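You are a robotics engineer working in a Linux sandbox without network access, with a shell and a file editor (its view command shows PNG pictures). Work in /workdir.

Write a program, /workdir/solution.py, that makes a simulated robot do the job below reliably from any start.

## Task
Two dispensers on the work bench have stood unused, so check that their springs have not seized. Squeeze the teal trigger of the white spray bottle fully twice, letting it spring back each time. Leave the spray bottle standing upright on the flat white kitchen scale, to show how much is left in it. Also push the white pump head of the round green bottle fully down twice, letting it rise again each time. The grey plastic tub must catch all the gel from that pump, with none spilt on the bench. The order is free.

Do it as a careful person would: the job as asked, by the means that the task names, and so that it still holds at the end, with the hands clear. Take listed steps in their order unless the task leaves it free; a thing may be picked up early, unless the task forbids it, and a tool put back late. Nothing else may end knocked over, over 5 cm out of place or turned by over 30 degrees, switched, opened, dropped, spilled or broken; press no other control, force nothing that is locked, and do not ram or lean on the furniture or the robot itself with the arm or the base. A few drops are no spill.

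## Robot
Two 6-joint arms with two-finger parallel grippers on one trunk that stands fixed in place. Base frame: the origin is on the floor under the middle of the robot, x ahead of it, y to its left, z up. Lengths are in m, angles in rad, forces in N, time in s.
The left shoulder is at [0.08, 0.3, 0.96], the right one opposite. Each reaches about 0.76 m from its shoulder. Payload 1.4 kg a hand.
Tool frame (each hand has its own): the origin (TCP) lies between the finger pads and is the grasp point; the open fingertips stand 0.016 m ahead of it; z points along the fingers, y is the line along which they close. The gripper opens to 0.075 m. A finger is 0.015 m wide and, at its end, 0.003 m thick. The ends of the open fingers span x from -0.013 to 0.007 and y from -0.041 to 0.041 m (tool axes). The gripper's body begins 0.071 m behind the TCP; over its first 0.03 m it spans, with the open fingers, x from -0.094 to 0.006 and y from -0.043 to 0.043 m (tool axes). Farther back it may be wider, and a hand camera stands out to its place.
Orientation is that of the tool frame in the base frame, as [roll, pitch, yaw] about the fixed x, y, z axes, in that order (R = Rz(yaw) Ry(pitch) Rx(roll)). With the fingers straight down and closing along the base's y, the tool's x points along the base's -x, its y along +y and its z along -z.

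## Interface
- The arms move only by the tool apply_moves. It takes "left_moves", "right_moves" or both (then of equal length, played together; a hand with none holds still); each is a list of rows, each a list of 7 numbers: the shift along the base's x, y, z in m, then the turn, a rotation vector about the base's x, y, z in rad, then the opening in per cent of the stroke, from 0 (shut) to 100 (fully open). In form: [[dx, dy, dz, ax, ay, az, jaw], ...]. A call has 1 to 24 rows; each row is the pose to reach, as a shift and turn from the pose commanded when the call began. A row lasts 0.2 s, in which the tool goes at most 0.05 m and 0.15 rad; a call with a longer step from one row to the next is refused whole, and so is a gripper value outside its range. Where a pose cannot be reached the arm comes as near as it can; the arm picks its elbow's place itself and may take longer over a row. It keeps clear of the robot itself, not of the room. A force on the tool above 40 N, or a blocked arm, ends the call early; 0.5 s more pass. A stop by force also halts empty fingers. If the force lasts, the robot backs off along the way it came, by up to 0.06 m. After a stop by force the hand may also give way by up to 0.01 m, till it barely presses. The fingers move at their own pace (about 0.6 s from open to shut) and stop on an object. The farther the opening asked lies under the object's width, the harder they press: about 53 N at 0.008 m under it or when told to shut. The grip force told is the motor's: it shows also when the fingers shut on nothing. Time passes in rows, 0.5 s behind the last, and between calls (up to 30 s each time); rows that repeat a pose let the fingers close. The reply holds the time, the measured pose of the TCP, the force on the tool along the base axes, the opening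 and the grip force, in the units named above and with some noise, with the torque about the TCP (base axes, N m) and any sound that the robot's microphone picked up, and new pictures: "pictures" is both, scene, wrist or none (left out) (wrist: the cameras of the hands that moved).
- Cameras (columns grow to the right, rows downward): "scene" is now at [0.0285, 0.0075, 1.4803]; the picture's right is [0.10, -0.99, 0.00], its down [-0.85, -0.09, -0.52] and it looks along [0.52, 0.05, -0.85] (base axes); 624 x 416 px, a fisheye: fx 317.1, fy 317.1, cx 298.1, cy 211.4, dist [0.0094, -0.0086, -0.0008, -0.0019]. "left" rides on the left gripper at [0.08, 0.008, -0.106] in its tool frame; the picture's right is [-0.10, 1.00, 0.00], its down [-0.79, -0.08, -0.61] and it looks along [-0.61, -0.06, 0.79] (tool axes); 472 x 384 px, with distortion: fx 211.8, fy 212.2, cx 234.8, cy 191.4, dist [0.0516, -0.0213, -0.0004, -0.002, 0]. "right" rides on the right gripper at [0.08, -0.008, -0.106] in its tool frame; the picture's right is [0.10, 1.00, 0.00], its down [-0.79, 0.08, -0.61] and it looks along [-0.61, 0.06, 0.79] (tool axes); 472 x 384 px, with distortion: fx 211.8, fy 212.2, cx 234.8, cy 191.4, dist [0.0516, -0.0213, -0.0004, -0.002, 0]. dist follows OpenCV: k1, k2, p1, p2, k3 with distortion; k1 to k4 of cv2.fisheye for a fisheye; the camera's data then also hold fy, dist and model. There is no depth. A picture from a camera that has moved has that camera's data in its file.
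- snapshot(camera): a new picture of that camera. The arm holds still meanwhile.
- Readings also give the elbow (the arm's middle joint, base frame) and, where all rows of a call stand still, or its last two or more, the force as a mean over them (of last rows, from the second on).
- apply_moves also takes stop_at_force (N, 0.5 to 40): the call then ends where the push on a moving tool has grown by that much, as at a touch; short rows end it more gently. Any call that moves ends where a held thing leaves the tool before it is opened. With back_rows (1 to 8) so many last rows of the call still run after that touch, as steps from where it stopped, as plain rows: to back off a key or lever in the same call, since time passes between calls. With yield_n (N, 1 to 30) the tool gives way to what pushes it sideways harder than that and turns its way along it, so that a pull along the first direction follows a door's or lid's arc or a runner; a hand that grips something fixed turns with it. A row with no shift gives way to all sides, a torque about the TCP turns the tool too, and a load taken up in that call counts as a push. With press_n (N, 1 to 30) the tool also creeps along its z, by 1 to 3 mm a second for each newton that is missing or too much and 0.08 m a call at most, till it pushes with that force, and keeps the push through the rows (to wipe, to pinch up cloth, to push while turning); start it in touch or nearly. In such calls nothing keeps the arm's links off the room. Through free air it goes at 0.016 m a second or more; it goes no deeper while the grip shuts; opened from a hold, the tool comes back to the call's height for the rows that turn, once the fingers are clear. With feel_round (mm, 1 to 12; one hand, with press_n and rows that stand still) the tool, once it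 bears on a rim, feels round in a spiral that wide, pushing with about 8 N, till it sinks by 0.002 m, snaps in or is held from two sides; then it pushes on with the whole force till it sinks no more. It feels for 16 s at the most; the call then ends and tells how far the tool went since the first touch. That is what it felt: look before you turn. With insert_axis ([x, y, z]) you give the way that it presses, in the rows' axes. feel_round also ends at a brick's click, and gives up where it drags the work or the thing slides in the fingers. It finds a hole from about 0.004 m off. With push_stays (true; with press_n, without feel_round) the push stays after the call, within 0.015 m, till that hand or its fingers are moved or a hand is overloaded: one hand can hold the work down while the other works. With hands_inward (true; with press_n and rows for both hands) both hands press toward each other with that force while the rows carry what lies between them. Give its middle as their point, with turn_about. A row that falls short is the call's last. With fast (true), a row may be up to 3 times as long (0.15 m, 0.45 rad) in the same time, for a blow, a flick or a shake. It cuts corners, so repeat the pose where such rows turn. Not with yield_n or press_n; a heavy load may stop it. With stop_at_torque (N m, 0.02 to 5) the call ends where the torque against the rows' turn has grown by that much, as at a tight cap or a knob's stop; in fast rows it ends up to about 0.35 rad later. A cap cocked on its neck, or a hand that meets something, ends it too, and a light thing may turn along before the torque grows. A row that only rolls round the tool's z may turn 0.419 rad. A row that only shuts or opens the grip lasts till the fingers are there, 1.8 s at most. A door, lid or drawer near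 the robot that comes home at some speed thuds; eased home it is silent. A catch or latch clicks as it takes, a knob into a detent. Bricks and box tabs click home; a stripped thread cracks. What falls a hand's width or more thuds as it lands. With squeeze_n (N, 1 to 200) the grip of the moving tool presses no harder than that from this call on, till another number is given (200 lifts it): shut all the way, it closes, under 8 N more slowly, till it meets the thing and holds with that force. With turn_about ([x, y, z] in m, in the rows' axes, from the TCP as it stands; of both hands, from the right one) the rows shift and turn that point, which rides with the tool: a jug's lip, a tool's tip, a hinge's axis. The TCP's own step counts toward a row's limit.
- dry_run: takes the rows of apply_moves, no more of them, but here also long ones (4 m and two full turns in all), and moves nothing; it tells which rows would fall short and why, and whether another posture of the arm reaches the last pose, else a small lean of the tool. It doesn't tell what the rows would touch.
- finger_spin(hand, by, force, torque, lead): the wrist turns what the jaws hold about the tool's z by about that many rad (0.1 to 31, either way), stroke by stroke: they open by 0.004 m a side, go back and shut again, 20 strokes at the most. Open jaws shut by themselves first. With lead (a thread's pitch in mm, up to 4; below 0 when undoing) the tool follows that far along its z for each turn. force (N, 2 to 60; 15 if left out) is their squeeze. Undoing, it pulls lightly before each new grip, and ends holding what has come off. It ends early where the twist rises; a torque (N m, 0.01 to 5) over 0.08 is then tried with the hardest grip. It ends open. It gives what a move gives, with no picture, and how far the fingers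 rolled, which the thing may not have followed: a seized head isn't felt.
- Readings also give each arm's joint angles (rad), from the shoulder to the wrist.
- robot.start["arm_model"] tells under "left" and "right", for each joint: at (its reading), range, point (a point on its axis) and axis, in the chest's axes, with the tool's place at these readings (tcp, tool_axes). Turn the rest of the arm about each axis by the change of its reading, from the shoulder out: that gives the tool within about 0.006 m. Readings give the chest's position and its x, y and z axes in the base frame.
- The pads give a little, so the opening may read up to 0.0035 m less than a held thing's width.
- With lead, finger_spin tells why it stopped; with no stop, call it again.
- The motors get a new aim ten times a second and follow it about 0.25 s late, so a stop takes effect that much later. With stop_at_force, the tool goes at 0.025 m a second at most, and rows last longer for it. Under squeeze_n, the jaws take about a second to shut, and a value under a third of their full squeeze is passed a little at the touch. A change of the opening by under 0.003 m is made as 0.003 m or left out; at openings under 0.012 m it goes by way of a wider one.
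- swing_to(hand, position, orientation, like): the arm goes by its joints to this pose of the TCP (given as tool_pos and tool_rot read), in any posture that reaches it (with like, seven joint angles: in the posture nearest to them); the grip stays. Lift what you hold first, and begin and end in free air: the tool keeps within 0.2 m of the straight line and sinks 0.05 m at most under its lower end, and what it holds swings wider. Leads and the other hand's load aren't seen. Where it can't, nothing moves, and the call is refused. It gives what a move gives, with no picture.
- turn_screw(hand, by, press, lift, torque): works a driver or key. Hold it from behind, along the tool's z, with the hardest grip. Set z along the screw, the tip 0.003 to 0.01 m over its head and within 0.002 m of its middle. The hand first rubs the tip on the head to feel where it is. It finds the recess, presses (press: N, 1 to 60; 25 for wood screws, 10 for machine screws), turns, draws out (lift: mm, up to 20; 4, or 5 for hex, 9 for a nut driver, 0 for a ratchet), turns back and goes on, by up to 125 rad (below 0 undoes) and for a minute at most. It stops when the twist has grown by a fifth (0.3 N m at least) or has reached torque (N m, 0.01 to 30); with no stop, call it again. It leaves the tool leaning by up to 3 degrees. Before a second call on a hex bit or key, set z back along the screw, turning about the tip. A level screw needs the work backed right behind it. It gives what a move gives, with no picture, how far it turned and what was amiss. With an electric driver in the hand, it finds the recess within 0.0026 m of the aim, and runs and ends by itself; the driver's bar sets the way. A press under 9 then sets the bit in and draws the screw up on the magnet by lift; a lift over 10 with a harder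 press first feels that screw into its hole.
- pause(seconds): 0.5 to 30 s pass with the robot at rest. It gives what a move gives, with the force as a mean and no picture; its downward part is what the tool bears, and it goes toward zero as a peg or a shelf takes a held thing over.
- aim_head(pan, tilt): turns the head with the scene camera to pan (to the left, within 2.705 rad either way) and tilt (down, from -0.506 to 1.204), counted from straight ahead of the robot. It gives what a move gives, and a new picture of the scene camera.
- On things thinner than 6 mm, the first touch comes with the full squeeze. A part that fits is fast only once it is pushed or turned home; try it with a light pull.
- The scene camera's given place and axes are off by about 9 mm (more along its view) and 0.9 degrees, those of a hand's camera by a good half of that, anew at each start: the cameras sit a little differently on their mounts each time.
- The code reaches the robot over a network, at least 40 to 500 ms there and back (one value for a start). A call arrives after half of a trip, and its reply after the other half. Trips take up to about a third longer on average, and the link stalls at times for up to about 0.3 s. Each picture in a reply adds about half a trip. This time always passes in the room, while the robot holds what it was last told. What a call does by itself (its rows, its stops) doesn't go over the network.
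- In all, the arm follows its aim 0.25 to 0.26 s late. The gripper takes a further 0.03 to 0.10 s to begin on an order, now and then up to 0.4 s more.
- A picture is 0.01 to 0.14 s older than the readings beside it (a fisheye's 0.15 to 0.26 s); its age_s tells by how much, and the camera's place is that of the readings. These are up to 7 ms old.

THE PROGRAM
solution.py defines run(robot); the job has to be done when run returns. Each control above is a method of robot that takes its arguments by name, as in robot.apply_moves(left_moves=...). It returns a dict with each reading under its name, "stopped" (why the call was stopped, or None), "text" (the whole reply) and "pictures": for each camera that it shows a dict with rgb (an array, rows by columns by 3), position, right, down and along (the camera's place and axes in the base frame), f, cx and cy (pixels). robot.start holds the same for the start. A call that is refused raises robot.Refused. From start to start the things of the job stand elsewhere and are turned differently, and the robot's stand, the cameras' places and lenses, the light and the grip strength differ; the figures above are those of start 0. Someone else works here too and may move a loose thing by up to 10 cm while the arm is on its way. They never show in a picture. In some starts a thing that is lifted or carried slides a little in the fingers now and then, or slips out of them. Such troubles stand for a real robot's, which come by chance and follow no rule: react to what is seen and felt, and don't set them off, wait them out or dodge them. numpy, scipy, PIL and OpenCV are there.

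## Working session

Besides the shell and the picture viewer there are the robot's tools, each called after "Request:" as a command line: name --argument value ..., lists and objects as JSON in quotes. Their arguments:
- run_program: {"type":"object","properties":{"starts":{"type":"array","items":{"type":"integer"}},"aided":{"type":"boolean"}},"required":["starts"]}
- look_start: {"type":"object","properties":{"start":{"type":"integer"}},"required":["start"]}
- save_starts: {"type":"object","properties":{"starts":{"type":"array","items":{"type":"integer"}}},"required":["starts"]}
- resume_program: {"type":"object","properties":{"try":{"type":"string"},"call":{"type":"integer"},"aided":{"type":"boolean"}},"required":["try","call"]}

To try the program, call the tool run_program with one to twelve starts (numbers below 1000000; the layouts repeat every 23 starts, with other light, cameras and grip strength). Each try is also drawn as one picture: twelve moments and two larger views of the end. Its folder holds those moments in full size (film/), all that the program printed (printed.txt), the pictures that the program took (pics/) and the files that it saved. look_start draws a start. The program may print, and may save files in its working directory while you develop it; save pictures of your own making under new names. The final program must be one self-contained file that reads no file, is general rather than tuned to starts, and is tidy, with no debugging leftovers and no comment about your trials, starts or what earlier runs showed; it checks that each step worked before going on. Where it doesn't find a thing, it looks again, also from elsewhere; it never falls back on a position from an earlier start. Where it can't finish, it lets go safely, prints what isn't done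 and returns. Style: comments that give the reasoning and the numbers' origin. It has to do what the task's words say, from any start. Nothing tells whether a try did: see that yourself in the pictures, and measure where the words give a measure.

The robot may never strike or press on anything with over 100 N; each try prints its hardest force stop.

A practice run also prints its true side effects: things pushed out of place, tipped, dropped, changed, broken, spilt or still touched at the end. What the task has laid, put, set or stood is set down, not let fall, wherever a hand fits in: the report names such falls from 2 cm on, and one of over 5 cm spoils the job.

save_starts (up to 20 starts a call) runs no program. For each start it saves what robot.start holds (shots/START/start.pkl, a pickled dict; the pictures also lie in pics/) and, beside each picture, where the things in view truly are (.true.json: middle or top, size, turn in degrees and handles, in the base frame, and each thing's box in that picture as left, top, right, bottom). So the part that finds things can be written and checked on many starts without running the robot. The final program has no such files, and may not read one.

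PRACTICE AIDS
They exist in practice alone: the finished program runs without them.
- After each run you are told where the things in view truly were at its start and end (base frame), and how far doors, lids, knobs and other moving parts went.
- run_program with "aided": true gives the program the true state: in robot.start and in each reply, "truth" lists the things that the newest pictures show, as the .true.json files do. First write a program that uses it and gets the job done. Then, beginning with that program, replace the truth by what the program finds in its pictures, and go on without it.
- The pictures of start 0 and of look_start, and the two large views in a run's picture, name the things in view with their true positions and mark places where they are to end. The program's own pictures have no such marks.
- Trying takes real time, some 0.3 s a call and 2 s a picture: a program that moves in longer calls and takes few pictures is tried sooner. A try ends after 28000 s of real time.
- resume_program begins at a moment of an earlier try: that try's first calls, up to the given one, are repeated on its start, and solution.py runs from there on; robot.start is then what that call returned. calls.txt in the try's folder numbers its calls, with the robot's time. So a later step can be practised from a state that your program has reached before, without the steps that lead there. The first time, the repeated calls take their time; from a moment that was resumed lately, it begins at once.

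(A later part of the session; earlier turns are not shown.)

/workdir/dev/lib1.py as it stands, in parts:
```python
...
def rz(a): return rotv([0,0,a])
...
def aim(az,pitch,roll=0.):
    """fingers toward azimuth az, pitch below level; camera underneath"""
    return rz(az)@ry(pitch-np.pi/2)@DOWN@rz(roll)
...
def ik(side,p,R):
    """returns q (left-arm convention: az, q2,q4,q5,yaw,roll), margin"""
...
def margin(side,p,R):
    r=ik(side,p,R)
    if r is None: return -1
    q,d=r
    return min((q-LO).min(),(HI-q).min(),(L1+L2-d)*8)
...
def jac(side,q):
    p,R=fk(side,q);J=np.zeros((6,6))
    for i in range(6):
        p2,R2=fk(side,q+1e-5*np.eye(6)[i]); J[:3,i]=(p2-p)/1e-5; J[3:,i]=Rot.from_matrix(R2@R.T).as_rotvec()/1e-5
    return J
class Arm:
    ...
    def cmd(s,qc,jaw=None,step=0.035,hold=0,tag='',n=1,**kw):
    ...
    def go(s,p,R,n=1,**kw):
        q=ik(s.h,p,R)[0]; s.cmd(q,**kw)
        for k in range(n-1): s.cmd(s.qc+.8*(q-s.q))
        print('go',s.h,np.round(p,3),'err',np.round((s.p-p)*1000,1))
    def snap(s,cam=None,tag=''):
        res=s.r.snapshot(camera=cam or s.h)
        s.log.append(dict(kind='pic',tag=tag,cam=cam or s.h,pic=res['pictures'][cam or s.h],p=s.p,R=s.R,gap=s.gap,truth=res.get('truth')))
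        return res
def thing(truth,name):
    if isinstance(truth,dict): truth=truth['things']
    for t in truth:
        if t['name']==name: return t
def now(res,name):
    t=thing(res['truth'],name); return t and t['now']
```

```bash
cd /workdir; cat dev/vis.py dev/models.py dev/t1.py dev/mont.py dev/cam.py
```

```text
import cv2
import numpy as np
from scipy.ndimage import gaussian_filter1d
from scipy.spatial import ConvexHull
from scipy.spatial.transform import Rotation

def turn(vector):
    return Rotation.from_rotvec(vector).as_matrix()
def turn_z(angle):
    return turn([0, 0, angle])

class Part:
    def __init__(self, colour, points, moves=False):
        hull = ConvexHull(points)
        self.colour, self.moves = colour, moves
        self.corners = hull.points[hull.vertices]
        self.planes = np.unique(hull.equations.round(7), axis=0)

    def entry(self, eye, rays):
        slope = rays @ self.planes[:, :3].T
        slope[np.abs(slope) < 1e-9] = 1e-9
        cut = -(self.planes[:, :3] @ eye + self.planes[:, 3]) / slope
        enter = np.where(slope < 0, cut, 0).max(1)
        leave = np.where(slope > 0, cut, np.inf).min(1)
        return np.where(enter < leave, enter, np.inf)

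def lathe(colour, rings, moves=False, power=2.0, centre=0.0, n=20):
    """rings: (height, radius) or (height, half length, half width) in mm"""
    angle = np.arange(n) * 2 * np.pi / n
    c, s = (np.sign(v) * np.abs(v) ** (2 / power) for v in (np.cos(angle), np.sin(angle)))
    return Part(colour, np.vstack([np.c_[centre + r[1] * c, r[-1] * s, np.full(n, r[0])] for r in rings]) / 1000, moves)

def slab(colour, profile, half_width, moves=False):
    """profile (x, z[, half width]) in mm"""
    return Part(colour, np.array([(p[0], side * (p[2] if len(p) > 2 else half_width), p[1]) for p in profile for side in (-1, 1)]) / 1000, moves)

def tray(colour, rings, radius):
    angle = np.radians([0, 22.5, 45, 67.5, 90])
    return Part(colour, np.array([(i * (a - radius + radius * np.cos(t)), j * (b - radius + radius * np.sin(t)), h)
                                  for h, a, b in rings for i in (-1, 1) for j in (-1, 1) for t in angle]) / 1000)

class Model:
    def __init__(self, parts, anchor, joint=None):
        self.parts, self.anchor, self.joint = parts, np.array(anchor, float), joint

    def frames(self, pose):
        """pose: x y z of the anchor, yaw, lean x, lean y, joint"""
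        R = turn([pose[4], pose[5], 0]) @ turn_z(pose[3])
        fixed = R, pose[:3] - R @ self.anchor
        if self.joint is None:
            return fixed, fixed
        Rj, tj = self.joint(pose[6])
        return fixed, (R @ Rj, R @ tj + fixed[1])

    def placed(self, pose):
        frames = self.frames(pose)
        return [(part, *frames[part.moves]) for part in self.parts]

    def locate(self, pose, points, moving):
        (R, t), (Rm, tm) = self.frames(pose)
        return np.where(moving[:, None], points @ Rm.T + tm, points @ R.T + t)

def ramp(value, low, high):
    return np.clip((value - low) / (high - low), 0, 1)

class View:
    def __init__(self, picture):
        self.rgb = picture["rgb"].astype(np.float32)
        self.eye = np.array(picture["position"], float)
        self.axes = Rotation.from_matrix(np.array([picture[k] for k in ("right", "down", "along")]).T).as_matrix()
        self.lens = np.array([[picture["f"], 0, picture["cx"]], [0, picture["fy"], picture["cy"]], [0, 0, 1]])
        self.dist = np.array(picture["dist"], float)
        self.fisheye = picture["model"] == "fisheye"
        self.screens = []
        r, g, b = cv2.split(cv2.GaussianBlur(self.rgb, (0, 0), 0.7))
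        top, low = np.maximum(np.maximum(r, g), b), np.minimum(np.minimum(r, g), b)
        plain = 1 - ramp((top - low) / (top + 10), 0.14, 0.28)
        self.maps = {
            "teal": ramp((np.minimum(g, b) - r - 0.5 * np.abs(g - b)) / (top + 15), 0.08, 0.30),
            "green": ramp((g - np.maximum(r, b)) / (g + 15), 0.05, 0.18),
            "white": plain * ramp(top, 90, 190),
            "grey": plain * ramp(top, 40, 70),
            "black": 1 - ramp(top, 50, 130)}

    def project(self, points):
        x, y, z = np.moveaxis((points - self.eye) @ self.axes, -1, 0)
        k = self.dist
        if self.fisheye:
            off = np.hypot(x, y) + 1e-12
            a = np.arctan2(off, z)
            scale = a * np.polyval([k[3], k[2], k[1], k[0], 1], a * a) / off
            u, v = x * scale, y * scale
        else:
            x, y = x / np.maximum(z, 1e-3), y / np.maximum(z, 1e-3)
            r2 = np.minimum(x * x + y * y, 3)
            scale = np.polyval([k[4], k[1], k[0], 1], r2)
            u = x * scale + 2 * k[2] * x * y + k[3] * (r2 + 2 * x * x)
            v = y * scale + 2 * k[3] * x * y + k[2] * (r2 + 2 * y * y)
        return np.stack([u, v], -1) * self.lens.diagonal()[:2] + self.lens[:2, 2]

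    def rays(self, pixels):
        undistort = cv2.fisheye.undistortPoints if self.fisheye else cv2.undistortPoints
        flat = undistort(np.array(pixels, float).reshape(-1, 1, 2), self.lens, self.dist).reshape(-1, 2)
        return np.c_[flat, np.ones(len(flat))] @ self.axes.T

    def first_hit(self, solids, pixels):
        rays = self.rays(pixels)
        depth = np.array([part.entry((self.eye - t) @ R, rays @ R) for part, R, t in solids])
        return np.where(np.isfinite(depth.min(0)), depth.argmin(0), -1)

def sample(image, pixels):
    pixels = pixels.astype(np.float32)
    return cv2.remap(image, pixels[..., 0], pixels[..., 1], cv2.INTER_LINEAR, borderMode=cv2.BORDER_REPLICATE)

class Outline:
    def __init__(self, view, model, pose, spacing=3.0):
        solids = model.placed(pose)
        points, pixels, normals, owner = [], [], [], []
        for index, (part, R, t) in enumerate(solids):
            seen = (part.corners @ R.T + t - view.eye) @ view.axes
            if seen[:, 2].min() < 0.01:
                continue
            flat = seen[:, :2] / seen[:, 2:]
            order = cv2.convexHull(flat.astype(np.float32), returnPoints=False).ravel()
            order = np.r_[order, order[0]]
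            ring = part.corners[order]
            length = np.r_[0, np.cumsum(np.linalg.norm(np.diff(view.project(ring @ R.T + t), axis=0), axis=1))]
            at = np.linspace(0, length[-1], int(np.clip(length[-1] / spacing, 4, 120)), endpoint=False) + 1.0
            here, ahead = (np.stack([np.interp(s % length[-1], length, c) for c in ring.T], 1) for s in (at, at + 0.1))
            uv = view.project(here @ R.T + t)
            along = view.project(ahead @ R.T + t) - uv
            points.append(here), pixels.append(uv), owner.append(np.full(len(at), index))
            normals.append(along[:, ::-1] * [1, -1] / (np.linalg.norm(along, axis=1, keepdims=True) + 1e-12))
        if not points:
            self.count = 0
            return
        points, pixels, normals, owner = map(np.concatenate, (points, pixels, normals, owner))
        everything = solids + view.screens
        colours = np.array([part.colour for part, _, _ in everything] + ["none"])
        inner, outer, beyond = view.first_hit(everything, np.vstack([pixels + d * normals for d in (-0.7, 0.7, 2.5)])).reshape(3, -1)
        keep = (inner == owner) & (colours[outer] != colours[owner]) & (colours[beyond] != colours[owner]) & (beyond < len(solids))
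        keep &= ((pixels > 4) & (pixels < np.array(view.rgb.shape[1::-1]) - 5)).all(1)
        self.points, self.pixels, self.normals = points[keep], pixels[keep], normals[keep]
        self.colour = colours[owner[keep]]
        self.moving = np.array([part.moves for part in model.parts])[owner[keep]]
        self.weight = np.where(self.colour == "teal", 3.0, 1.0)
        self.count = len(self.points)
        self.owner = owner[keep]

    def colour_at(self, view, offsets):
        """offsets (n or 1, m, 2)"""
        places = self.pixels[:, None] + offsets
        values = np.zeros(places.shape[:2], np.float32)
        for colour in set(self.colour):
            rows = self.colour == colour
            values[rows] = sample(view.maps[colour], places[rows])
        return values

    def contrast(self, view, shifts, depth=2.0):
        step = depth * self.normals[:, None]
        return self.weight @ (self.colour_at(view, shifts - step) - self.colour_at(view, shifts + step)) / self.weight.sum()

    def edges(self, view, reach):
        steps = np.arange(-reach - 2, reach + 2.1, 0.5)
        across = steps[None, :, None] * self.normals[:, None]
        along = (self.normals[:, ::-1] * [1, -1])[:, None]
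        profile = sum(sample(view.rgb, self.pixels[:, None] + across + side * along) for side in (-1, 0, 1)) / 3
        slope = 2 * np.linalg.norm(gaussian_filter1d(profile, 1.3, axis=1, order=1), axis=2)
        own = self.colour_at(view, across)
        gate = 0.15 * own[:, :-8] + np.clip(own[:, :-8] - own[:, 8:], 0, 1)
        before, slope, after, steps = slope[:, 3:-5], slope[:, 4:-4], slope[:, 5:-3], steps[4:-4]
        merit = np.sqrt(slope * gate) * ((slope >= before) & (slope > after))
        best = np.arange(self.count), (merit * np.exp(-0.5 * (steps / reach) ** 2)).argmax(1)
        bend = np.maximum(2 * slope[best] - before[best] - after[best], 1e-6)
        offset = steps[best[1]] + 0.25 * np.clip((after[best] - before[best]) / bend, -1, 1)
        return offset, ramp(merit[best], 0.4, 3.0)

def refine(view, model, pose, prior, spread, reaches=(8, 6, 4, 3, 2, 2)):
    pose, spread = np.array(pose, float), np.array(spread, float)
    free = np.flatnonzero(spread)
    for reach in reaches:
        line = Outline(view, model, pose)
        if line.count < 20:
            return pose, 0.0
        offset, trust = line.edges(view, reach)
        jac = np.stack([((view.project(model.locate(pose + 1e-3 * spread * (np.arange(7) == k), line.points, line.moving))
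                          - line.pixels) * line.normals).sum(1) / 1e-3 for k in free], 1)
        pull, step = (prior - pose)[free] / spread[free], np.zeros(len(free))
        for width in (1.0, 0.6, 0.35, 0.25):
            weight = 0.3 * line.weight * trust / (1 + ((offset - jac @ step) / (width * reach)) ** 2) ** 2
            step = np.linalg.solve(jac.T @ (weight[:, None] * jac) + np.eye(len(free)), jac.T @ (weight * offset) + pull)
        pose[free] += step * spread[free]
    match = line.weight @ (trust * (np.abs(offset - jac @ step) < 1.0)) / line.weight.sum()
    return pose, match
from vis import *
def hinge(angle):
    R = turn([0, angle, 0]); pivot = np.array([0.032, 0, 0.248])
    return R, pivot - R @ pivot
SP=dict(a0=51,b0=26,a1=54,b1=29,h2=85,a2=54,b2=29,h3=112,a3=49,b3=27,h4=172,a4=16,b4=15,rn=13.5,hc0=206,hc1=226,rc=15.5,rs=10,
  w=14,x0=-38,z0=229,x0b=-34,z0b=227,x1=-18,z1=238,x2=-31,z2=261,x3=-22,z3=269,x4=47,z4=269,z5=245,x6=12,wf=12,
  xn=60,zn0=247,zn1=263,wn=8,t0=33,t1=41,t2=39,t3=46.5,zt=218,t4=37.5,t5=43,zb=197,wt=7,pw=2.6)
def spray(d):
    globals().update(d)
    return Model([
    lathe("white",[(0,a0,b0),(8,a1,b1),(h2,a2,b2),(h3,a3,b3)],power=pw),
    Part("white",np.vstack([lathe("white",[(h3-1,a3,b3),(h3,a3,b3)],power=pw).corners,lathe("white",[(h4-1,a4,b4),(h4,a4,b4)]).corners])),
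    lathe("white",[(h4,rn),(hc0,rn)]),
    lathe("teal",[(hc0,rc),(hc1,rc)]),
    lathe("teal",[(hc1,rs),(z1,rs)]),
    slab("white",[(x0,z0),(x0b,z0b),(x1,z1),(x1,z3),(x3,z3),(x2,z2)],w),
    slab("white",[(x1,z1),(x6,z1),(x4,z5,wf),(x4,z4,wf),(x1,z3)],w),
    slab("teal",[(x4,zn0),(xn,zn0),(xn,zn1),(x4,zn1)],wn),
    slab("teal",[(t0,243),(t1,243),(t3,zt),(t2,zt)],wt,True),
    slab("teal",[(t2,zt),(t3,zt),(t5,zb),(t4,zb)],wt,True)],(0,0,0.215),hinge)
PU=dict(r0=47,h1=92,r2=42,h2=105,h3=126,rc=16,rs=5,hh=167,rh=17,hh2=181,rh2=13,sz0=171,sz1=166,sl=97,sw=3.5,sd=152)
def pump(d):
    globals().update(d)
    return Model([
    lathe("green",[(0,r0-3),(4,r0),(h1,r0),(h2,r2),(h3,rc)],n=28),
    lathe("green",[(h3,rc),(141,rc)]),
    lathe("white",[(141,rs),(hh,rs)],True,n=12),
    lathe("white",[(hh,rh),(hh2,rh),(185,rh2)],True),
    slab("white",[(rh,sz0+sw),(rh,sz0-sw),(sl+sw,sz1+sw),(sl+sw,sz1-sw)],sw,True),
    lathe("white",[(sd,sw*.8),(sz1,sw*.8)],True,centre=sl,n=8)],(0,0,0.14),lambda s:(np.eye(3),np.array([0,0,-s])))
SC=dict(a=110,b=85,r=18)
def scale(d): return Model([tray("white",[(3,d['a'],d['b']),(18,d['a'],d['b'])],d['r'])],(0,0,0.018))
TU=dict(a0=135,b0=155,a=150,b=170,r=30)
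def tub(d): return Model([tray("grey",[(0,d['a0'],d['b0']),(95,d['a'],d['b']),(100,d['a'],d['b'])],d['r'])],(0,0,0.1))
FI=dict(xt=5,zt=16,xu=-1,tt=2,xm=6,tm=5,um=-25,xb=7,tb=18,zb=-55,ub=-62,yb=0,ym=0)
def hand(d,gap):
    globals().update(d);g=gap*500
    parts=[]
    for s in(-1,1):
        mid=[(xm,ym,-15),(xm,tm,-15),(um,0,-15),(um,1,-15)]
        for pts in([(xt,0,zt),(xt,tt,zt),(xu,0,zt),(xu,tt,zt)]+mid, mid+[(xb,yb,-66),(xb,tb,zb),(xb,tb,-64),(ub,0,-55),(ub,tb,-66),(ub,0,-66)]):
            parts.append(Part("black",np.array([(x,s*(g+y),z) for x,y,z in pts])/1000))
    return Model(parts,(0,0,0))
def draw(view,model,pose,scale=3,box=None,pad=12,gamma=1):
    l=Outline(view,model,pose,1.5)
    if l.count==0: return np.zeros((10,10,3),np.uint8)
    if box is None: box=np.r_[np.maximum(l.pixels.min(0)-pad,0),l.pixels.max(0)+pad].astype(int)
    im=(255*(view.rgb[box[1]:box[3],box[0]:box[2]]/255)**gamma).astype(np.uint8)
    if scale>20: scale=scale/max(im.shape[:2])
    im=cv2.resize(im,None,fx=scale,fy=scale,interpolation=cv2.INTER_CUBIC)
    for p,c in zip(l.pixels,l.colour):
        q=((p-box[:2]+.5)*scale-.5).round().astype(int)
        if 0<=q[0]<im.shape[1] and 0<=q[1]<im.shape[0]: cv2.circle(im,tuple(map(int,q)),1 if scale>2.5 else 0,(255,0,0) if c!='teal' else (255,255,0),-1)
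    return im if view.fisheye else im[::-1,::-1]
from models import *;from mont import *;import time,json
np.set_printoptions(precision=4,suppress=True,linewidth=150)
L=pickle.load(open('../runs/002_start11/log.pkl','rb'))
M=spray(SP);ims=[]
for i in(0,2,4,5):
    v=View(L[i]['pic']);pr=np.array([.483,.103,1.075,np.radians(272),0,0,0]);t=time.time()
    p,m=refine(v,M,pr,pr,[.02,.02,.02,.1,.07,.07,0],(12,12,8,6,4,3,2,2));print(p-pr,m,time.time()-t)
    ims.append(draw(v,M,p,560))
mont(ims,4,'../tmp/m0.png')
import sys,pickle,numpy as np,cv2
from PIL import Image
def mont(ims,cols,out,scale=1):
    ims=[cv2.resize(np.ascontiguousarray(i),None,fx=scale,fy=scale,interpolation=cv2.INTER_CUBIC) for i in ims]
    h=max(i.shape[0] for i in ims);w=max(i.shape[1] for i in ims)
    rows=-(-len(ims)//cols)
    W=np.zeros((rows*h,cols*w,3),np.uint8)
    for k,i in enumerate(ims): W[k//cols*h:k//cols*h+i.shape[0],k%cols*w:k%cols*w+i.shape[1]]=i
    Image.fromarray(W).save(out)
import numpy as np, cv2
def K(p): return np.array([[p['f'],0,p['cx']],[0,p['fy'],p['cy']],[0,0,1.]])
def axes(p): return np.array([p['right'],p['down'],p['along']]).T
def proj_cam(p,X):
    X=np.asarray(X,float); x=X[...,0];y=X[...,1];z=X[...,2];d=p['dist']
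    if p['model']=='fisheye':
        r=np.hypot(x,y)+1e-12;th=np.arctan2(r,z);t2=th*th
        s=th*(1+t2*(d[0]+t2*(d[1]+t2*(d[2]+t2*d[3]))))/r
        a,b=x*s,y*s
    else:
        z=np.maximum(z,1e-3);x=x/z;y=y/z;r2=np.minimum(x*x+y*y,3)
        s=1+r2*(d[0]+r2*(d[1]+r2*d[4]))
        a=x*s+2*d[2]*x*y+d[3]*(r2+2*x*x);b=y*s+d[2]*(r2+2*y*y)+2*d[3]*x*y
    return np.stack([p['f']*a+p['cx'],p['fy']*b+p['cy']],-1)
def proj(p,X): return proj_cam(p,(np.asarray(X)-p['position'])@axes(p))
def ray(p,uv):
    uv=np.asarray(uv,float).reshape(-1,1,2)
    n=(cv2.fisheye.undistortPoints if p['model']=='fisheye' else cv2.undistortPoints)(uv,K(p),np.array(p['dist'],float)).reshape(-1,2)
    d=np.c_[n,np.ones(len(n))]@axes(p).T
    return d/np.linalg.norm(d,axis=1,keepdims=True)
def planeview(p,o,ex,ey,xr,yr,res):
    xs=np.arange(xr[0],xr[1],res);ys=np.arange(yr[1],yr[0],-res)
    X=np.asarray(o)+xs[None,:,None]*np.asarray(ex)+ys[:,None,None]*np.asarray(ey)
    uv=proj(p,X).astype(np.float32)
    return cv2.remap(p['rgb'],uv[...,0],uv[...,1],cv2.INTER_CUBIC)
def grid(im,xr,yr,res,step=0.01):
    im=im.copy()
    for x in np.arange(np.ceil(xr[0]/step)*step,xr[1],step):
        c=int(round((x-xr[0])/res)); im[:,min(c,im.shape[1]-1)]=im[:,min(c,im.shape[1]-1)]*.6+np.array([255,0,0])*.4; cv2.putText(im,'%d'%round(x*1000),(c+1,10),0,.35,(255,255,0))
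    for y in np.arange(np.ceil(yr[0]/step)*step,yr[1],step):
        c=min(int(round((yr[1]-y)/res)),im.shape[0]-1); im[c]=im[c]*.6+np.array([255,0,0])*.4; cv2.putText(im,'%d'%round(y*1000),(1,c-1),0,.35,(255,255,0))
    return im
```

View /workdir/start0/pics/000_scene.png

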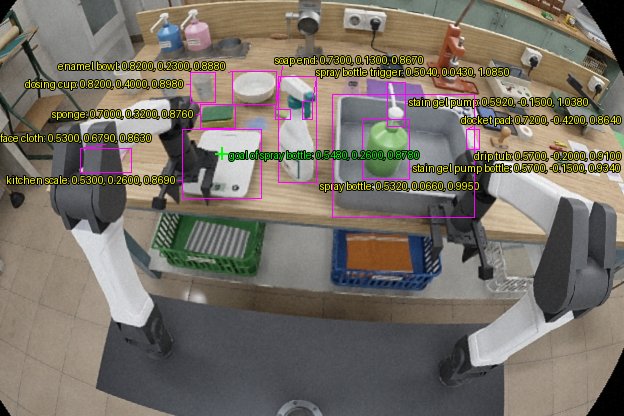

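```bash
cd /workdir; cat dev/e5.py; echo ------; cat dev/e7.py; echo -----; cat dev/opt.py; ls shots/0/pics; cat shots/0/pics/*scene.true.json | head -c 3500
```

```text
def run(robot):
    np.set_printoptions(precision=3,suppress=True,linewidth=150)
    log=[];L=Arm(robot,'left',log);Rr=Arm(robot,'right',log)
    T=robot.start['truth']
    pump=np.array(thing(T,'stain gel pump')['handles'][0])
    sb=thing(T,'spray bottle'); c=np.array(sb['centre']); yaw=np.radians(sb['yaw'])
    for a in(L,Rr):
        a.go([a.p[0]-.03,a.p[1],1.0],a.R)
    L.go([0.40,0.30,1.13],aim(0,.2));Rr.go([0.40,-0.3,1.13],aim(0,.5))
    KP=np.array([80,80,80,14,14,14.])
    az=yaw-np.pi/2; u=rz(az)[:,0]; R=aim(az,0)
    g=c.copy();g[2]=1.05
    a=L
    a.go(g-u*.1+[0,0,.03],aim(az,.3))
    a.go(g-u*.04,R,3,jaw=56)
    a.go(g,R,2,step=.012)
    a.cmd(a.qc,jaw=0,hold=3)
    q0=a.q.copy();J=jac('left',q0)
    print('lever',J[2])
    def show(tag,q):
        r=a.snap(); t=thing(r['truth'],'spray bottle');print(tag,'p',a.p,'lag',a.qc-a.q,'err',a.q-q,'F',a.F,a.T,t and (t['centre'],t['tilt']))
    for F in(2,4,6):
        a.cmd(q0+J.T@[0,0,F,0,0,0]/KP);show(F,q0)
    off=a.qc-q0
    for z in(.02,.02,.02,.02,.04,.04,.04,.06,.06,.04,.04,.02,.02):
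        q=ik('left',g+[0,0,z],R)[0]
        a.cmd(q+off,hold=2); show(z,q); off+=.6*(q-a.q)
    for k in range(2):
        a.read(robot.pause(seconds=3));show('pause',q)
    a.cmd(a.qc,hold=15);show('rows',q)
    a.cmd(q0+off,n=4);show('down',q0)
    a.cmd(q0,n=6);show('down',q0)
    a.cmd(a.qc,jaw=56,hold=2)
    a.go(g-u*.07,R,1,step=.02)
    L.go([0.38,0.20,1.13],aim(0,.2))
    a=Rr
    R=aim(0.25,0.2); v=rz(.25)[:,0]
    for F in(8,12,16,20):
        p0=pump-v*.004+[0,0,.012]
        a.go(p0+[0,0,.03],R,2,jaw=15)
        a.go(p0,R,2)
        q=ik('right',p0-[0,0,.015],R)[0];J=jac('right',q)
        res=a.cmd(q+J.T@[0,0,-F,0,0,0]/KP,step=.045,pictures='wrist',tag='press')
        print(F,'p',a.p,'lag',a.qc-a.q,'err',a.q-q,'F',a.F,a.T,'pump',now(res,'stain gel pump'),thing(res['truth'],'stain gel pump bottle')['centre'])
        res=robot.pause(seconds=2);a.read(res);print('  pause',res['stopped'],a.p,a.F,now(a.snap(),'stain gel pump'))
        a.go(p0,R,1,step=.045)
    a.go(pump-v*.012+[0,0,.05],R,1)
    pickle.dump(log,open('log.pkl','wb'))
------
def run(robot):
    np.set_printoptions(precision=3,suppress=True,linewidth=150)
    log=[];a=Arm(robot,'right',log)
    pump=np.array(thing(robot.start['truth'],'stain gel pump')['handles'][0])
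    a.go([a.p[0]-.03,a.p[1],1.0],a.R)
    a.go([0.40,-0.3,1.13],aim(0,.5))
    KP=np.array([80,80,80,10,10,10.])
    az=np.radians(78);R=aim(az,0.1);v=rz(az)[:,0]; p0=pump-v*.002+[0,0,.012]
    a.go(p0-v*.08+[0,0,.05],aim(az-.2,.2));a.snap(tag='far')
    a.go(p0+[0,0,.03],R,2,jaw=15);a.snap(tag='near')
    def reset():
        a.go(p0+[0,0,.025],R,2,step=.045);a.go(p0,R,2)
    q=ik('right',p0-[0,0,.012],R)[0];J=jac('right',q);dq=J.T@[0,0,-1,0,0,0]/KP;print('compliance',(J@dq)*1000,dq*1000)
    def play(tag,Fs,**kw):
        p,R0=fk('right',a.qc);t=a.clock
        P=[fk('right',q+dq*F) for F in Fs]
        rows=[[*map(float,x-p),*map(float,Rot.from_matrix(Rx@R0.T).as_rotvec()),15] for x,Rx in P]
        res=robot.apply_moves(right_moves=rows,**kw);a.read(res);a.qc=q+dq*Fs[-1]
        print(tag,'rows',len(rows),'dt',round(a.clock-t,1),'F',a.F,'p',a.p,'lag',P[-1][0]-a.p,(a.qc-a.q)[1:5],(res['stopped'] or '')[:60],now(a.snap(tag=tag),'stain gel pump'))
        if res['stopped']:a.qc=a.q.copy()
        return res['stopped']
    reset()
    for F in range(2,29,2):
        if play('A%d'%F,[F]):break
    reset()
    pickle.dump(log,open('log.pkl','wb'))
-----
from lib1 import *
np.set_printoptions(precision=2,suppress=True,linewidth=170)
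KP=np.array([80,80,80,10,10,10.])
for side,p in[('right',(.52,-.2,1.05)),('right',(.57,-.15,1.05)),('right',(.62,-.15,1.05)),('right',(.70,-.12,1.05)),('left',(.57,-.15,1.05))]:
    out=[]
    for az in range(-110,115,5):
        for pit in range(0,85,5):
            for roll in (-90,-60,-30,0,30,60,90):
                R=aim(*np.radians([az,pit,roll]))
                if margin(side,p,R)<.1: continue
                q=ik(side,p,R)[0];J=jac(side,q);dq=J[2]/KP;d=J[:3]@dq
                out.append((abs(dq).max()*1000,np.linalg.norm(d)*1000,d[2]*1000,az,pit,roll,*np.degrees(q)))
    out=np.array(out);print(side,p)
    if not len(out):continue
    for k in range(3): print('  best',k,out[out[:,k].argmin()])
    o=out[out[:,5]==0]
    for k in range(3): print('  roll0',k,o[o[:,k].argmin()])
000_left.json
000_left.png
000_left.true.json
000_right.json
000_right.png
000_right.true.json
000_scene.json
000_scene.png
000_scene.true.json
{"time_s": 0.0, "things": [{"name": "spray bottle trigger", "centre": [0.504, 0.043, 1.085], "handles": [[0.498, 0.039, 1.08]], "moves": "turns", "axis": [0.63, -0.77, 0.0], "pivot": [0.507, 0.046, 1.108], "now": -0.0, "shut_open": [0.0, 20.0], "box": [302, 101, 312, 119]}, {"name": "spray bottle", "centre": [0.532, 0.066, 0.995], "size": [0.111, 0.058, 0.27], "yaw": 39.0, "tilt": 0, "foot_top_z": [0.86, 1.13], "box": [278, 76, 316, 182]}, {"name": "kitchen scale pan", "top": [0.548, 0.26, 0.878], "size": [0.146, 0.14], "yaw": -90.0}, {"name": "stain gel pump", "centre": [0.592, -0.15, 1.038], "handles": [[0.57, -0.15, 1.049]], "moves": "slides", "axis": [0.0, 0.0, -1.0], "now": -0.0, "shut_open": [0.0, 0.013], "box": [387, 82, 405, 126]}, {"name": "kitchen scale tare button", "centre": [0.444, 0.205, 0.879], "handles": [[0.444, 0.205, 0.881]], "moves":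 "slides", "axis": [0.0, 0.0, -1.0], "now": -0.0, "shut_open": [0.0, 0.002]}, {"name": "kitchen scale", "centre": [0.53, 0.26, 0.869], "size": [0.17, 0.22, 0.018], "yaw": -90.0, "tilt": 0, "foot_top_z": [0.86, 0.878], "box": [182, 129, 261, 198]}, {"name": "drip tub", "centre": [0.57, -0.2, 0.91], "size": [0.34, 0.3, 0.1], "yaw": 90.0, "tilt": 0, "foot_top_z": [0.86, 0.96], "box": [332, 94, 474, 217]}, {"name": "sponge", "centre": [0.7, 0.32, 0.876], "corners": [[0.663, 0.359, 0.863], [0.678, 0.271, 0.863], [0.737, 0.281, 0.863], [0.722, 0.369, 0.877]], "top_z": 0.892, "box": [200, 104, 235, 128]}, {"name": "stain gel pump bottle", "centre": [0.57, -0.15, 0.934], "size": [0.094, 0.094, 0.141], "yaw": 90.0, "tilt": 0, "foot_top_z": [0.864, 1.005], "box": [362, 119, 409, 179]}, {"name": "soap end", "centre": [0.73, 0.13, 0.867], "size": [0.043, 0.025, 0.014], "yaw": 60.0, "tilt": 0, "foot_top_z": [0.86, 0.874], "box": [275, 109, 290, 119]}, {"name": "face cloth", "centre": [0.53, 0.679, 0.863], "corners": [[0.422, 0.59, 0.864], [0.621, 0.572, 0.863], [0.638, 0.768, 0.863], [0.442, 0.783, 0.863]], "top_z": 0.864, "own_corners": [[0.621, 0.572, 0.863], [0.638, 0.768, 0.863], [0.442, 0.783, 0.863], [0.422, 0.59, 0.864]], "lies_open": 1.0, "box": [80, 148, 131, 172]}, {"name": "enamel bowl", "centre": [0.82, 0.23, 0.888], "size": [0.132, 0.132, 0.056], "yaw": 90.0, "tilt": 0, "foot_top_z": [0.86, 0.916], "box": [232, 71, 276, 104]}, {"name": "docket pad", "centre": [0.72, -0.42, 0.864], "size": [0.1, 0.075, 0.009], "yaw": -90.0, "tilt": 0, "foot_top_z": [0.86, 0.869], "box": [466, 129, 479, 149]}, {"name": "dosing cup", "centre": [0.82, 0.4, 0.898], "size": [0.066, 0.063, 0.075], "yaw": -90.0, "tilt": 0, "foot_top_z": [0.86, 0.935], "box": [190, 72, 215, 102]}, {"name": "soap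 end", "centre": [0.76, 0.06, 0.863], "size": [0.034, 0.02, 0.006], "yaw": 110.0, "tilt": 0, "foot_top_z": [0.86, 0.866]}]}
```

```bash
cd /workdir; cat > dev/e8.py <<'EOF'
def run(robot):
    np.set_printoptions(precision=3,suppress=True,linewidth=170)
    log=[]
    try: work(robot,log)
    finally: pickle.dump(log,open('log.pkl','wb'))
def work(robot,log):
    L=Arm(robot,'left',log);a=Rr=Arm(robot,'right',log)
    KP=np.array([80,80,80,10,10,10.])
    for b in(L,Rr): b.go([b.p[0]-.03,b.p[1],max(1.0,b.p[2])],b.R)
    L.go([0.36,0.33,1.13],aim(0,.5));Rr.go([0.36,-0.33,1.13],aim(0,.5))
    robot.aim_head(pan=0,tilt=.8)
    T=a.snap('scene','park')['truth']
    pump=np.array(thing(T,'stain gel pump')['handles'][0])
    best=None
    for az in range(50,100,5):
        R=aim(np.radians(az),.07,np.pi/2)
        if margin('right',pump,R)<.15: continue
        c=abs(jac('right',ik('right',pump,R)[0])[2]/KP).max()
        if best is None or c<best[0]: best=c,az,R
    print('pump',pump,best[:2]);R=best[2];v=R[:,2]
    p0=pump+[0,0,.005]+R[:,0]*.003
    a.go(p0-v*.08+[0,0,.05],R,2,jaw=0);a.snap(tag='pump far')
    a.go(p0+[0,0,.025],R,2);t=a.snap(tag='pump near')['truth']
    print('moved?',np.array(thing(t,'stain gel pump')['handles'][0])-pump)
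    Fs=list(range(3,34,3))
    for k in range(2):
        a.go(p0+[0,0,.004],R,2)
        off=a.qc-a.q
        for i,F in enumerate(Fs):
            z=min(.013,F/1400)+F*.0002
            q=ik('right',p0-[0,0,z],R)[0];J=jac('right',q)
            res=a.cmd(q+off+J.T@[0,0,-F,0,0,0]/KP)
            lag=a.qc-a.q
            t=a.snap(tag='pump press');s=now(t,'stain gel pump');b=thing(t['truth'],'stain gel pump bottle')
            print(k,F,'now',s,'dp',((a.p-p0)*1000).round(1),'rot',Rot.from_matrix(a.R@R.T).as_rotvec(),'F',a.F,'lag',lag,b['centre'],b['tilt'])
            if res['stopped'] or (s or 0)>=.0129: break
        Fs=[F/2,F+1,F+3]
        a.go(p0+[0,0,.025],R,2,step=.02);print('up',now(a.snap(tag='pump near'),'stain gel pump'))
    a.go(p0-v*.08+[0,0,.05],R);Rr.go([0.36,-0.33,1.13],aim(0,.5))
    a=L
    sb=thing(a.snap('scene','park')['truth'],'spray bottle');print('bottle moved?',np.array(sb['centre'])-thing(T,'spray bottle')['centre'])
    c=np.array(sb['centre']);c[2]=1.068;yaw=sb['yaw']+180
    k=min(range(-8,8),key=lambda k:abs(yaw+90*k+35));az=np.radians(np.clip(yaw+90*k,-72,3));print('bottle',c,yaw,'az',yaw+90*k,'side' if k%2 else 'axial')
    for daz,d,pit in((0,.16,.3),(-.3 if az>-.6 else .3,.12,.15),(0,.09,.1),(0,.05,0)):
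        R=aim(az+daz,pit);p=c-R[:,2]*d
        if margin('left',p,R)<.02: print('skip',daz,d);continue
        a.go(p,R,2);t=a.snap(tag='spray');s=thing(t['truth'],'spray bottle');print(s and (s['centre'],s['yaw']))
        if s and np.linalg.norm(np.array(s['centre'])-sb['centre'])>.005: print('MOVED');break
    else:
      if k%2:
        g=c+rz(np.radians(yaw))[:,0]*.0145-R[:,2]*.005
        a.go(g-R[:,2]*.035,R,3);a.snap(tag='spray');a.go(g,R,2,step=.012);a.snap(tag='spray in')
        for n in range(2):
            for sq in ((10,15,20,25,30,40,200) if n==0 else (200,)):
                a.cmd(a.qc,jaw=0,hold=3,squeeze_n=sq);t=a.snap(tag='squeeze');s=thing(t['truth'],'spray bottle')
                print('sq',sq,'gap',a.gap,'grip',a.grip,now(t,'spray bottle trigger'),s and (s['centre'],s['tilt']))
            a.cmd(a.qc,jaw=100,hold=1);print('open',now(a.snap(tag='spray in'),'spray bottle trigger'))
    a.go(c-R[:,2]*.12,R)
    a.go([0.36,0.33,1.13],aim(0,.5));a.snap('scene','end')
EOF
cat dev/lib1.py dev/e8.py > solution.py; python3 - <<'EOF'
import json
for s in range(13):
    T=json.load(open(f'/workdir/shots/{s}/pics/000_scene.true.json'))['things']
    print(s,[(t['name'][:9],t.get('centre'),t.get('size'),t.get('yaw')) for t in T if t['name'] in('spray bottle','stain gel pump bottle','kitchen scale')])
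EOF
```

```text
0 [('spray bot', [0.532, 0.066, 0.995], [0.111, 0.058, 0.27], 39.0), ('kitchen s', [0.53, 0.26, 0.869], [0.17, 0.22, 0.018], -90.0), ('stain gel', [0.57, -0.15, 0.934], [0.094, 0.094, 0.141], 90.0)]
1 [('spray bot', [0.511, 0.033, 0.995], [0.111, 0.058, 0.27], 171.0), ('kitchen s', [0.58, 0.26, 0.869], [0.17, 0.22, 0.018], -90.0), ('stain gel', [0.62, -0.15, 0.934], [0.094, 0.094, 0.141], 90.0)]
2 [('spray bot', [0.582, 0.099, 0.995], [0.111, 0.058, 0.27], 119.0), ('kitchen s', [0.48, 0.26, 0.869], [0.17, 0.22, 0.018], -90.0), ('stain gel', [0.52, -0.15, 0.934], [0.094, 0.094, 0.141], 90.0)]
3 [('spray bot', [0.47, 0.119, 0.995], [0.111, 0.058, 0.27], 163.0), ('kitchen s', [0.53, 0.26, 0.869], [0.17, 0.22, 0.018], -90.0), ('stain gel', [0.57, -0.15, 0.934], [0.094, 0.094, 0.141], 90.0)]
4 [('spray bot', [0.532, 0.05, 0.995], [0.111, 0.058, 0.27], 123.0), ('kitchen s', [0.58, 0.21, 0.869], [0.17, 0.22, 0.018], -90.0), ('stain gel', [0.62, -0.2, 0.934], [0.094, 0.094, 0.141], 90.0)]
5 [('spray bot', [0.448, 0.008, 0.995], [0.111, 0.058, 0.27], 95.0), ('kitchen s', [0.53, 0.21, 0.869], [0.17, 0.22, 0.018], -90.0), ('stain gel', [0.57, -0.2, 0.934], [0.094, 0.094, 0.141], 90.0)]
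6 [('spray bot', [0.563, 0.045, 0.995], [0.111, 0.058, 0.27], 69.0), ('kitchen s', [0.53, 0.26, 0.869], [0.17, 0.22, 0.018], -90.0), ('stain gel', [0.57, -0.15, 0.934], [0.094, 0.094, 0.141], 90.0)]
7 [('spray bot', [0.533, 0.075, 0.995], [0.111, 0.058, 0.27], 175.0), ('kitchen s', [0.53, 0.31, 0.869], [0.17, 0.22, 0.018], -90.0), ('stain gel', [0.57, -0.1, 0.934], [0.094, 0.094, 0.141], 90.0)]
8 [('spray bot', [0.634, 0.093, 0.995], [0.111, 0.058, 0.27], 130.0), ('kitchen s', [0.53, 0.26, 0.869], [0.17, 0.22, 0.018], -90.0), ('stain gel', [0.57, -0.15, 0.934], [0.094, 0.094, 0.141], 90.0)]
9 [('spray bot', [0.622, 0.042, 0.995], [0.111, 0.058, 0.27], 137.0), ('kitchen s', [0.58, 0.21, 0.869], [0.17, 0.22, 0.018], -90.0), ('stain gel', [0.62, -0.2, 0.934], [0.094, 0.094, 0.141], 90.0)]
10 [('spray bot', [0.445, 0.024, 0.995], [0.111, 0.058, 0.27], 38.0), ('kitchen s', [0.48, 0.21, 0.869], [0.17, 0.22, 0.018], -90.0), ('stain gel', [0.52, -0.2, 0.934], [0.094, 0.094, 0.141], 90.0)]
11 [('spray bot', [0.483, 0.103, 0.995], [0.111, 0.058, 0.27], 92.0), ('kitchen s', [0.58, 0.26, 0.869], [0.17, 0.22, 0.018], -90.0), ('stain gel', [0.62, -0.15, 0.934], [0.094, 0.094, 0.141], 90.0)]
12 [('spray bot', [0.474, 0.067, 0.995], [0.111, 0.058, 0.27], -42.0), ('kitchen s', [0.53, 0.26, 0.869], [0.17, 0.22, 0.018], -90.0), ('stain gel', [0.57, -0.15, 0.934], [0.094, 0.094, 0.141], 90.0)]
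```

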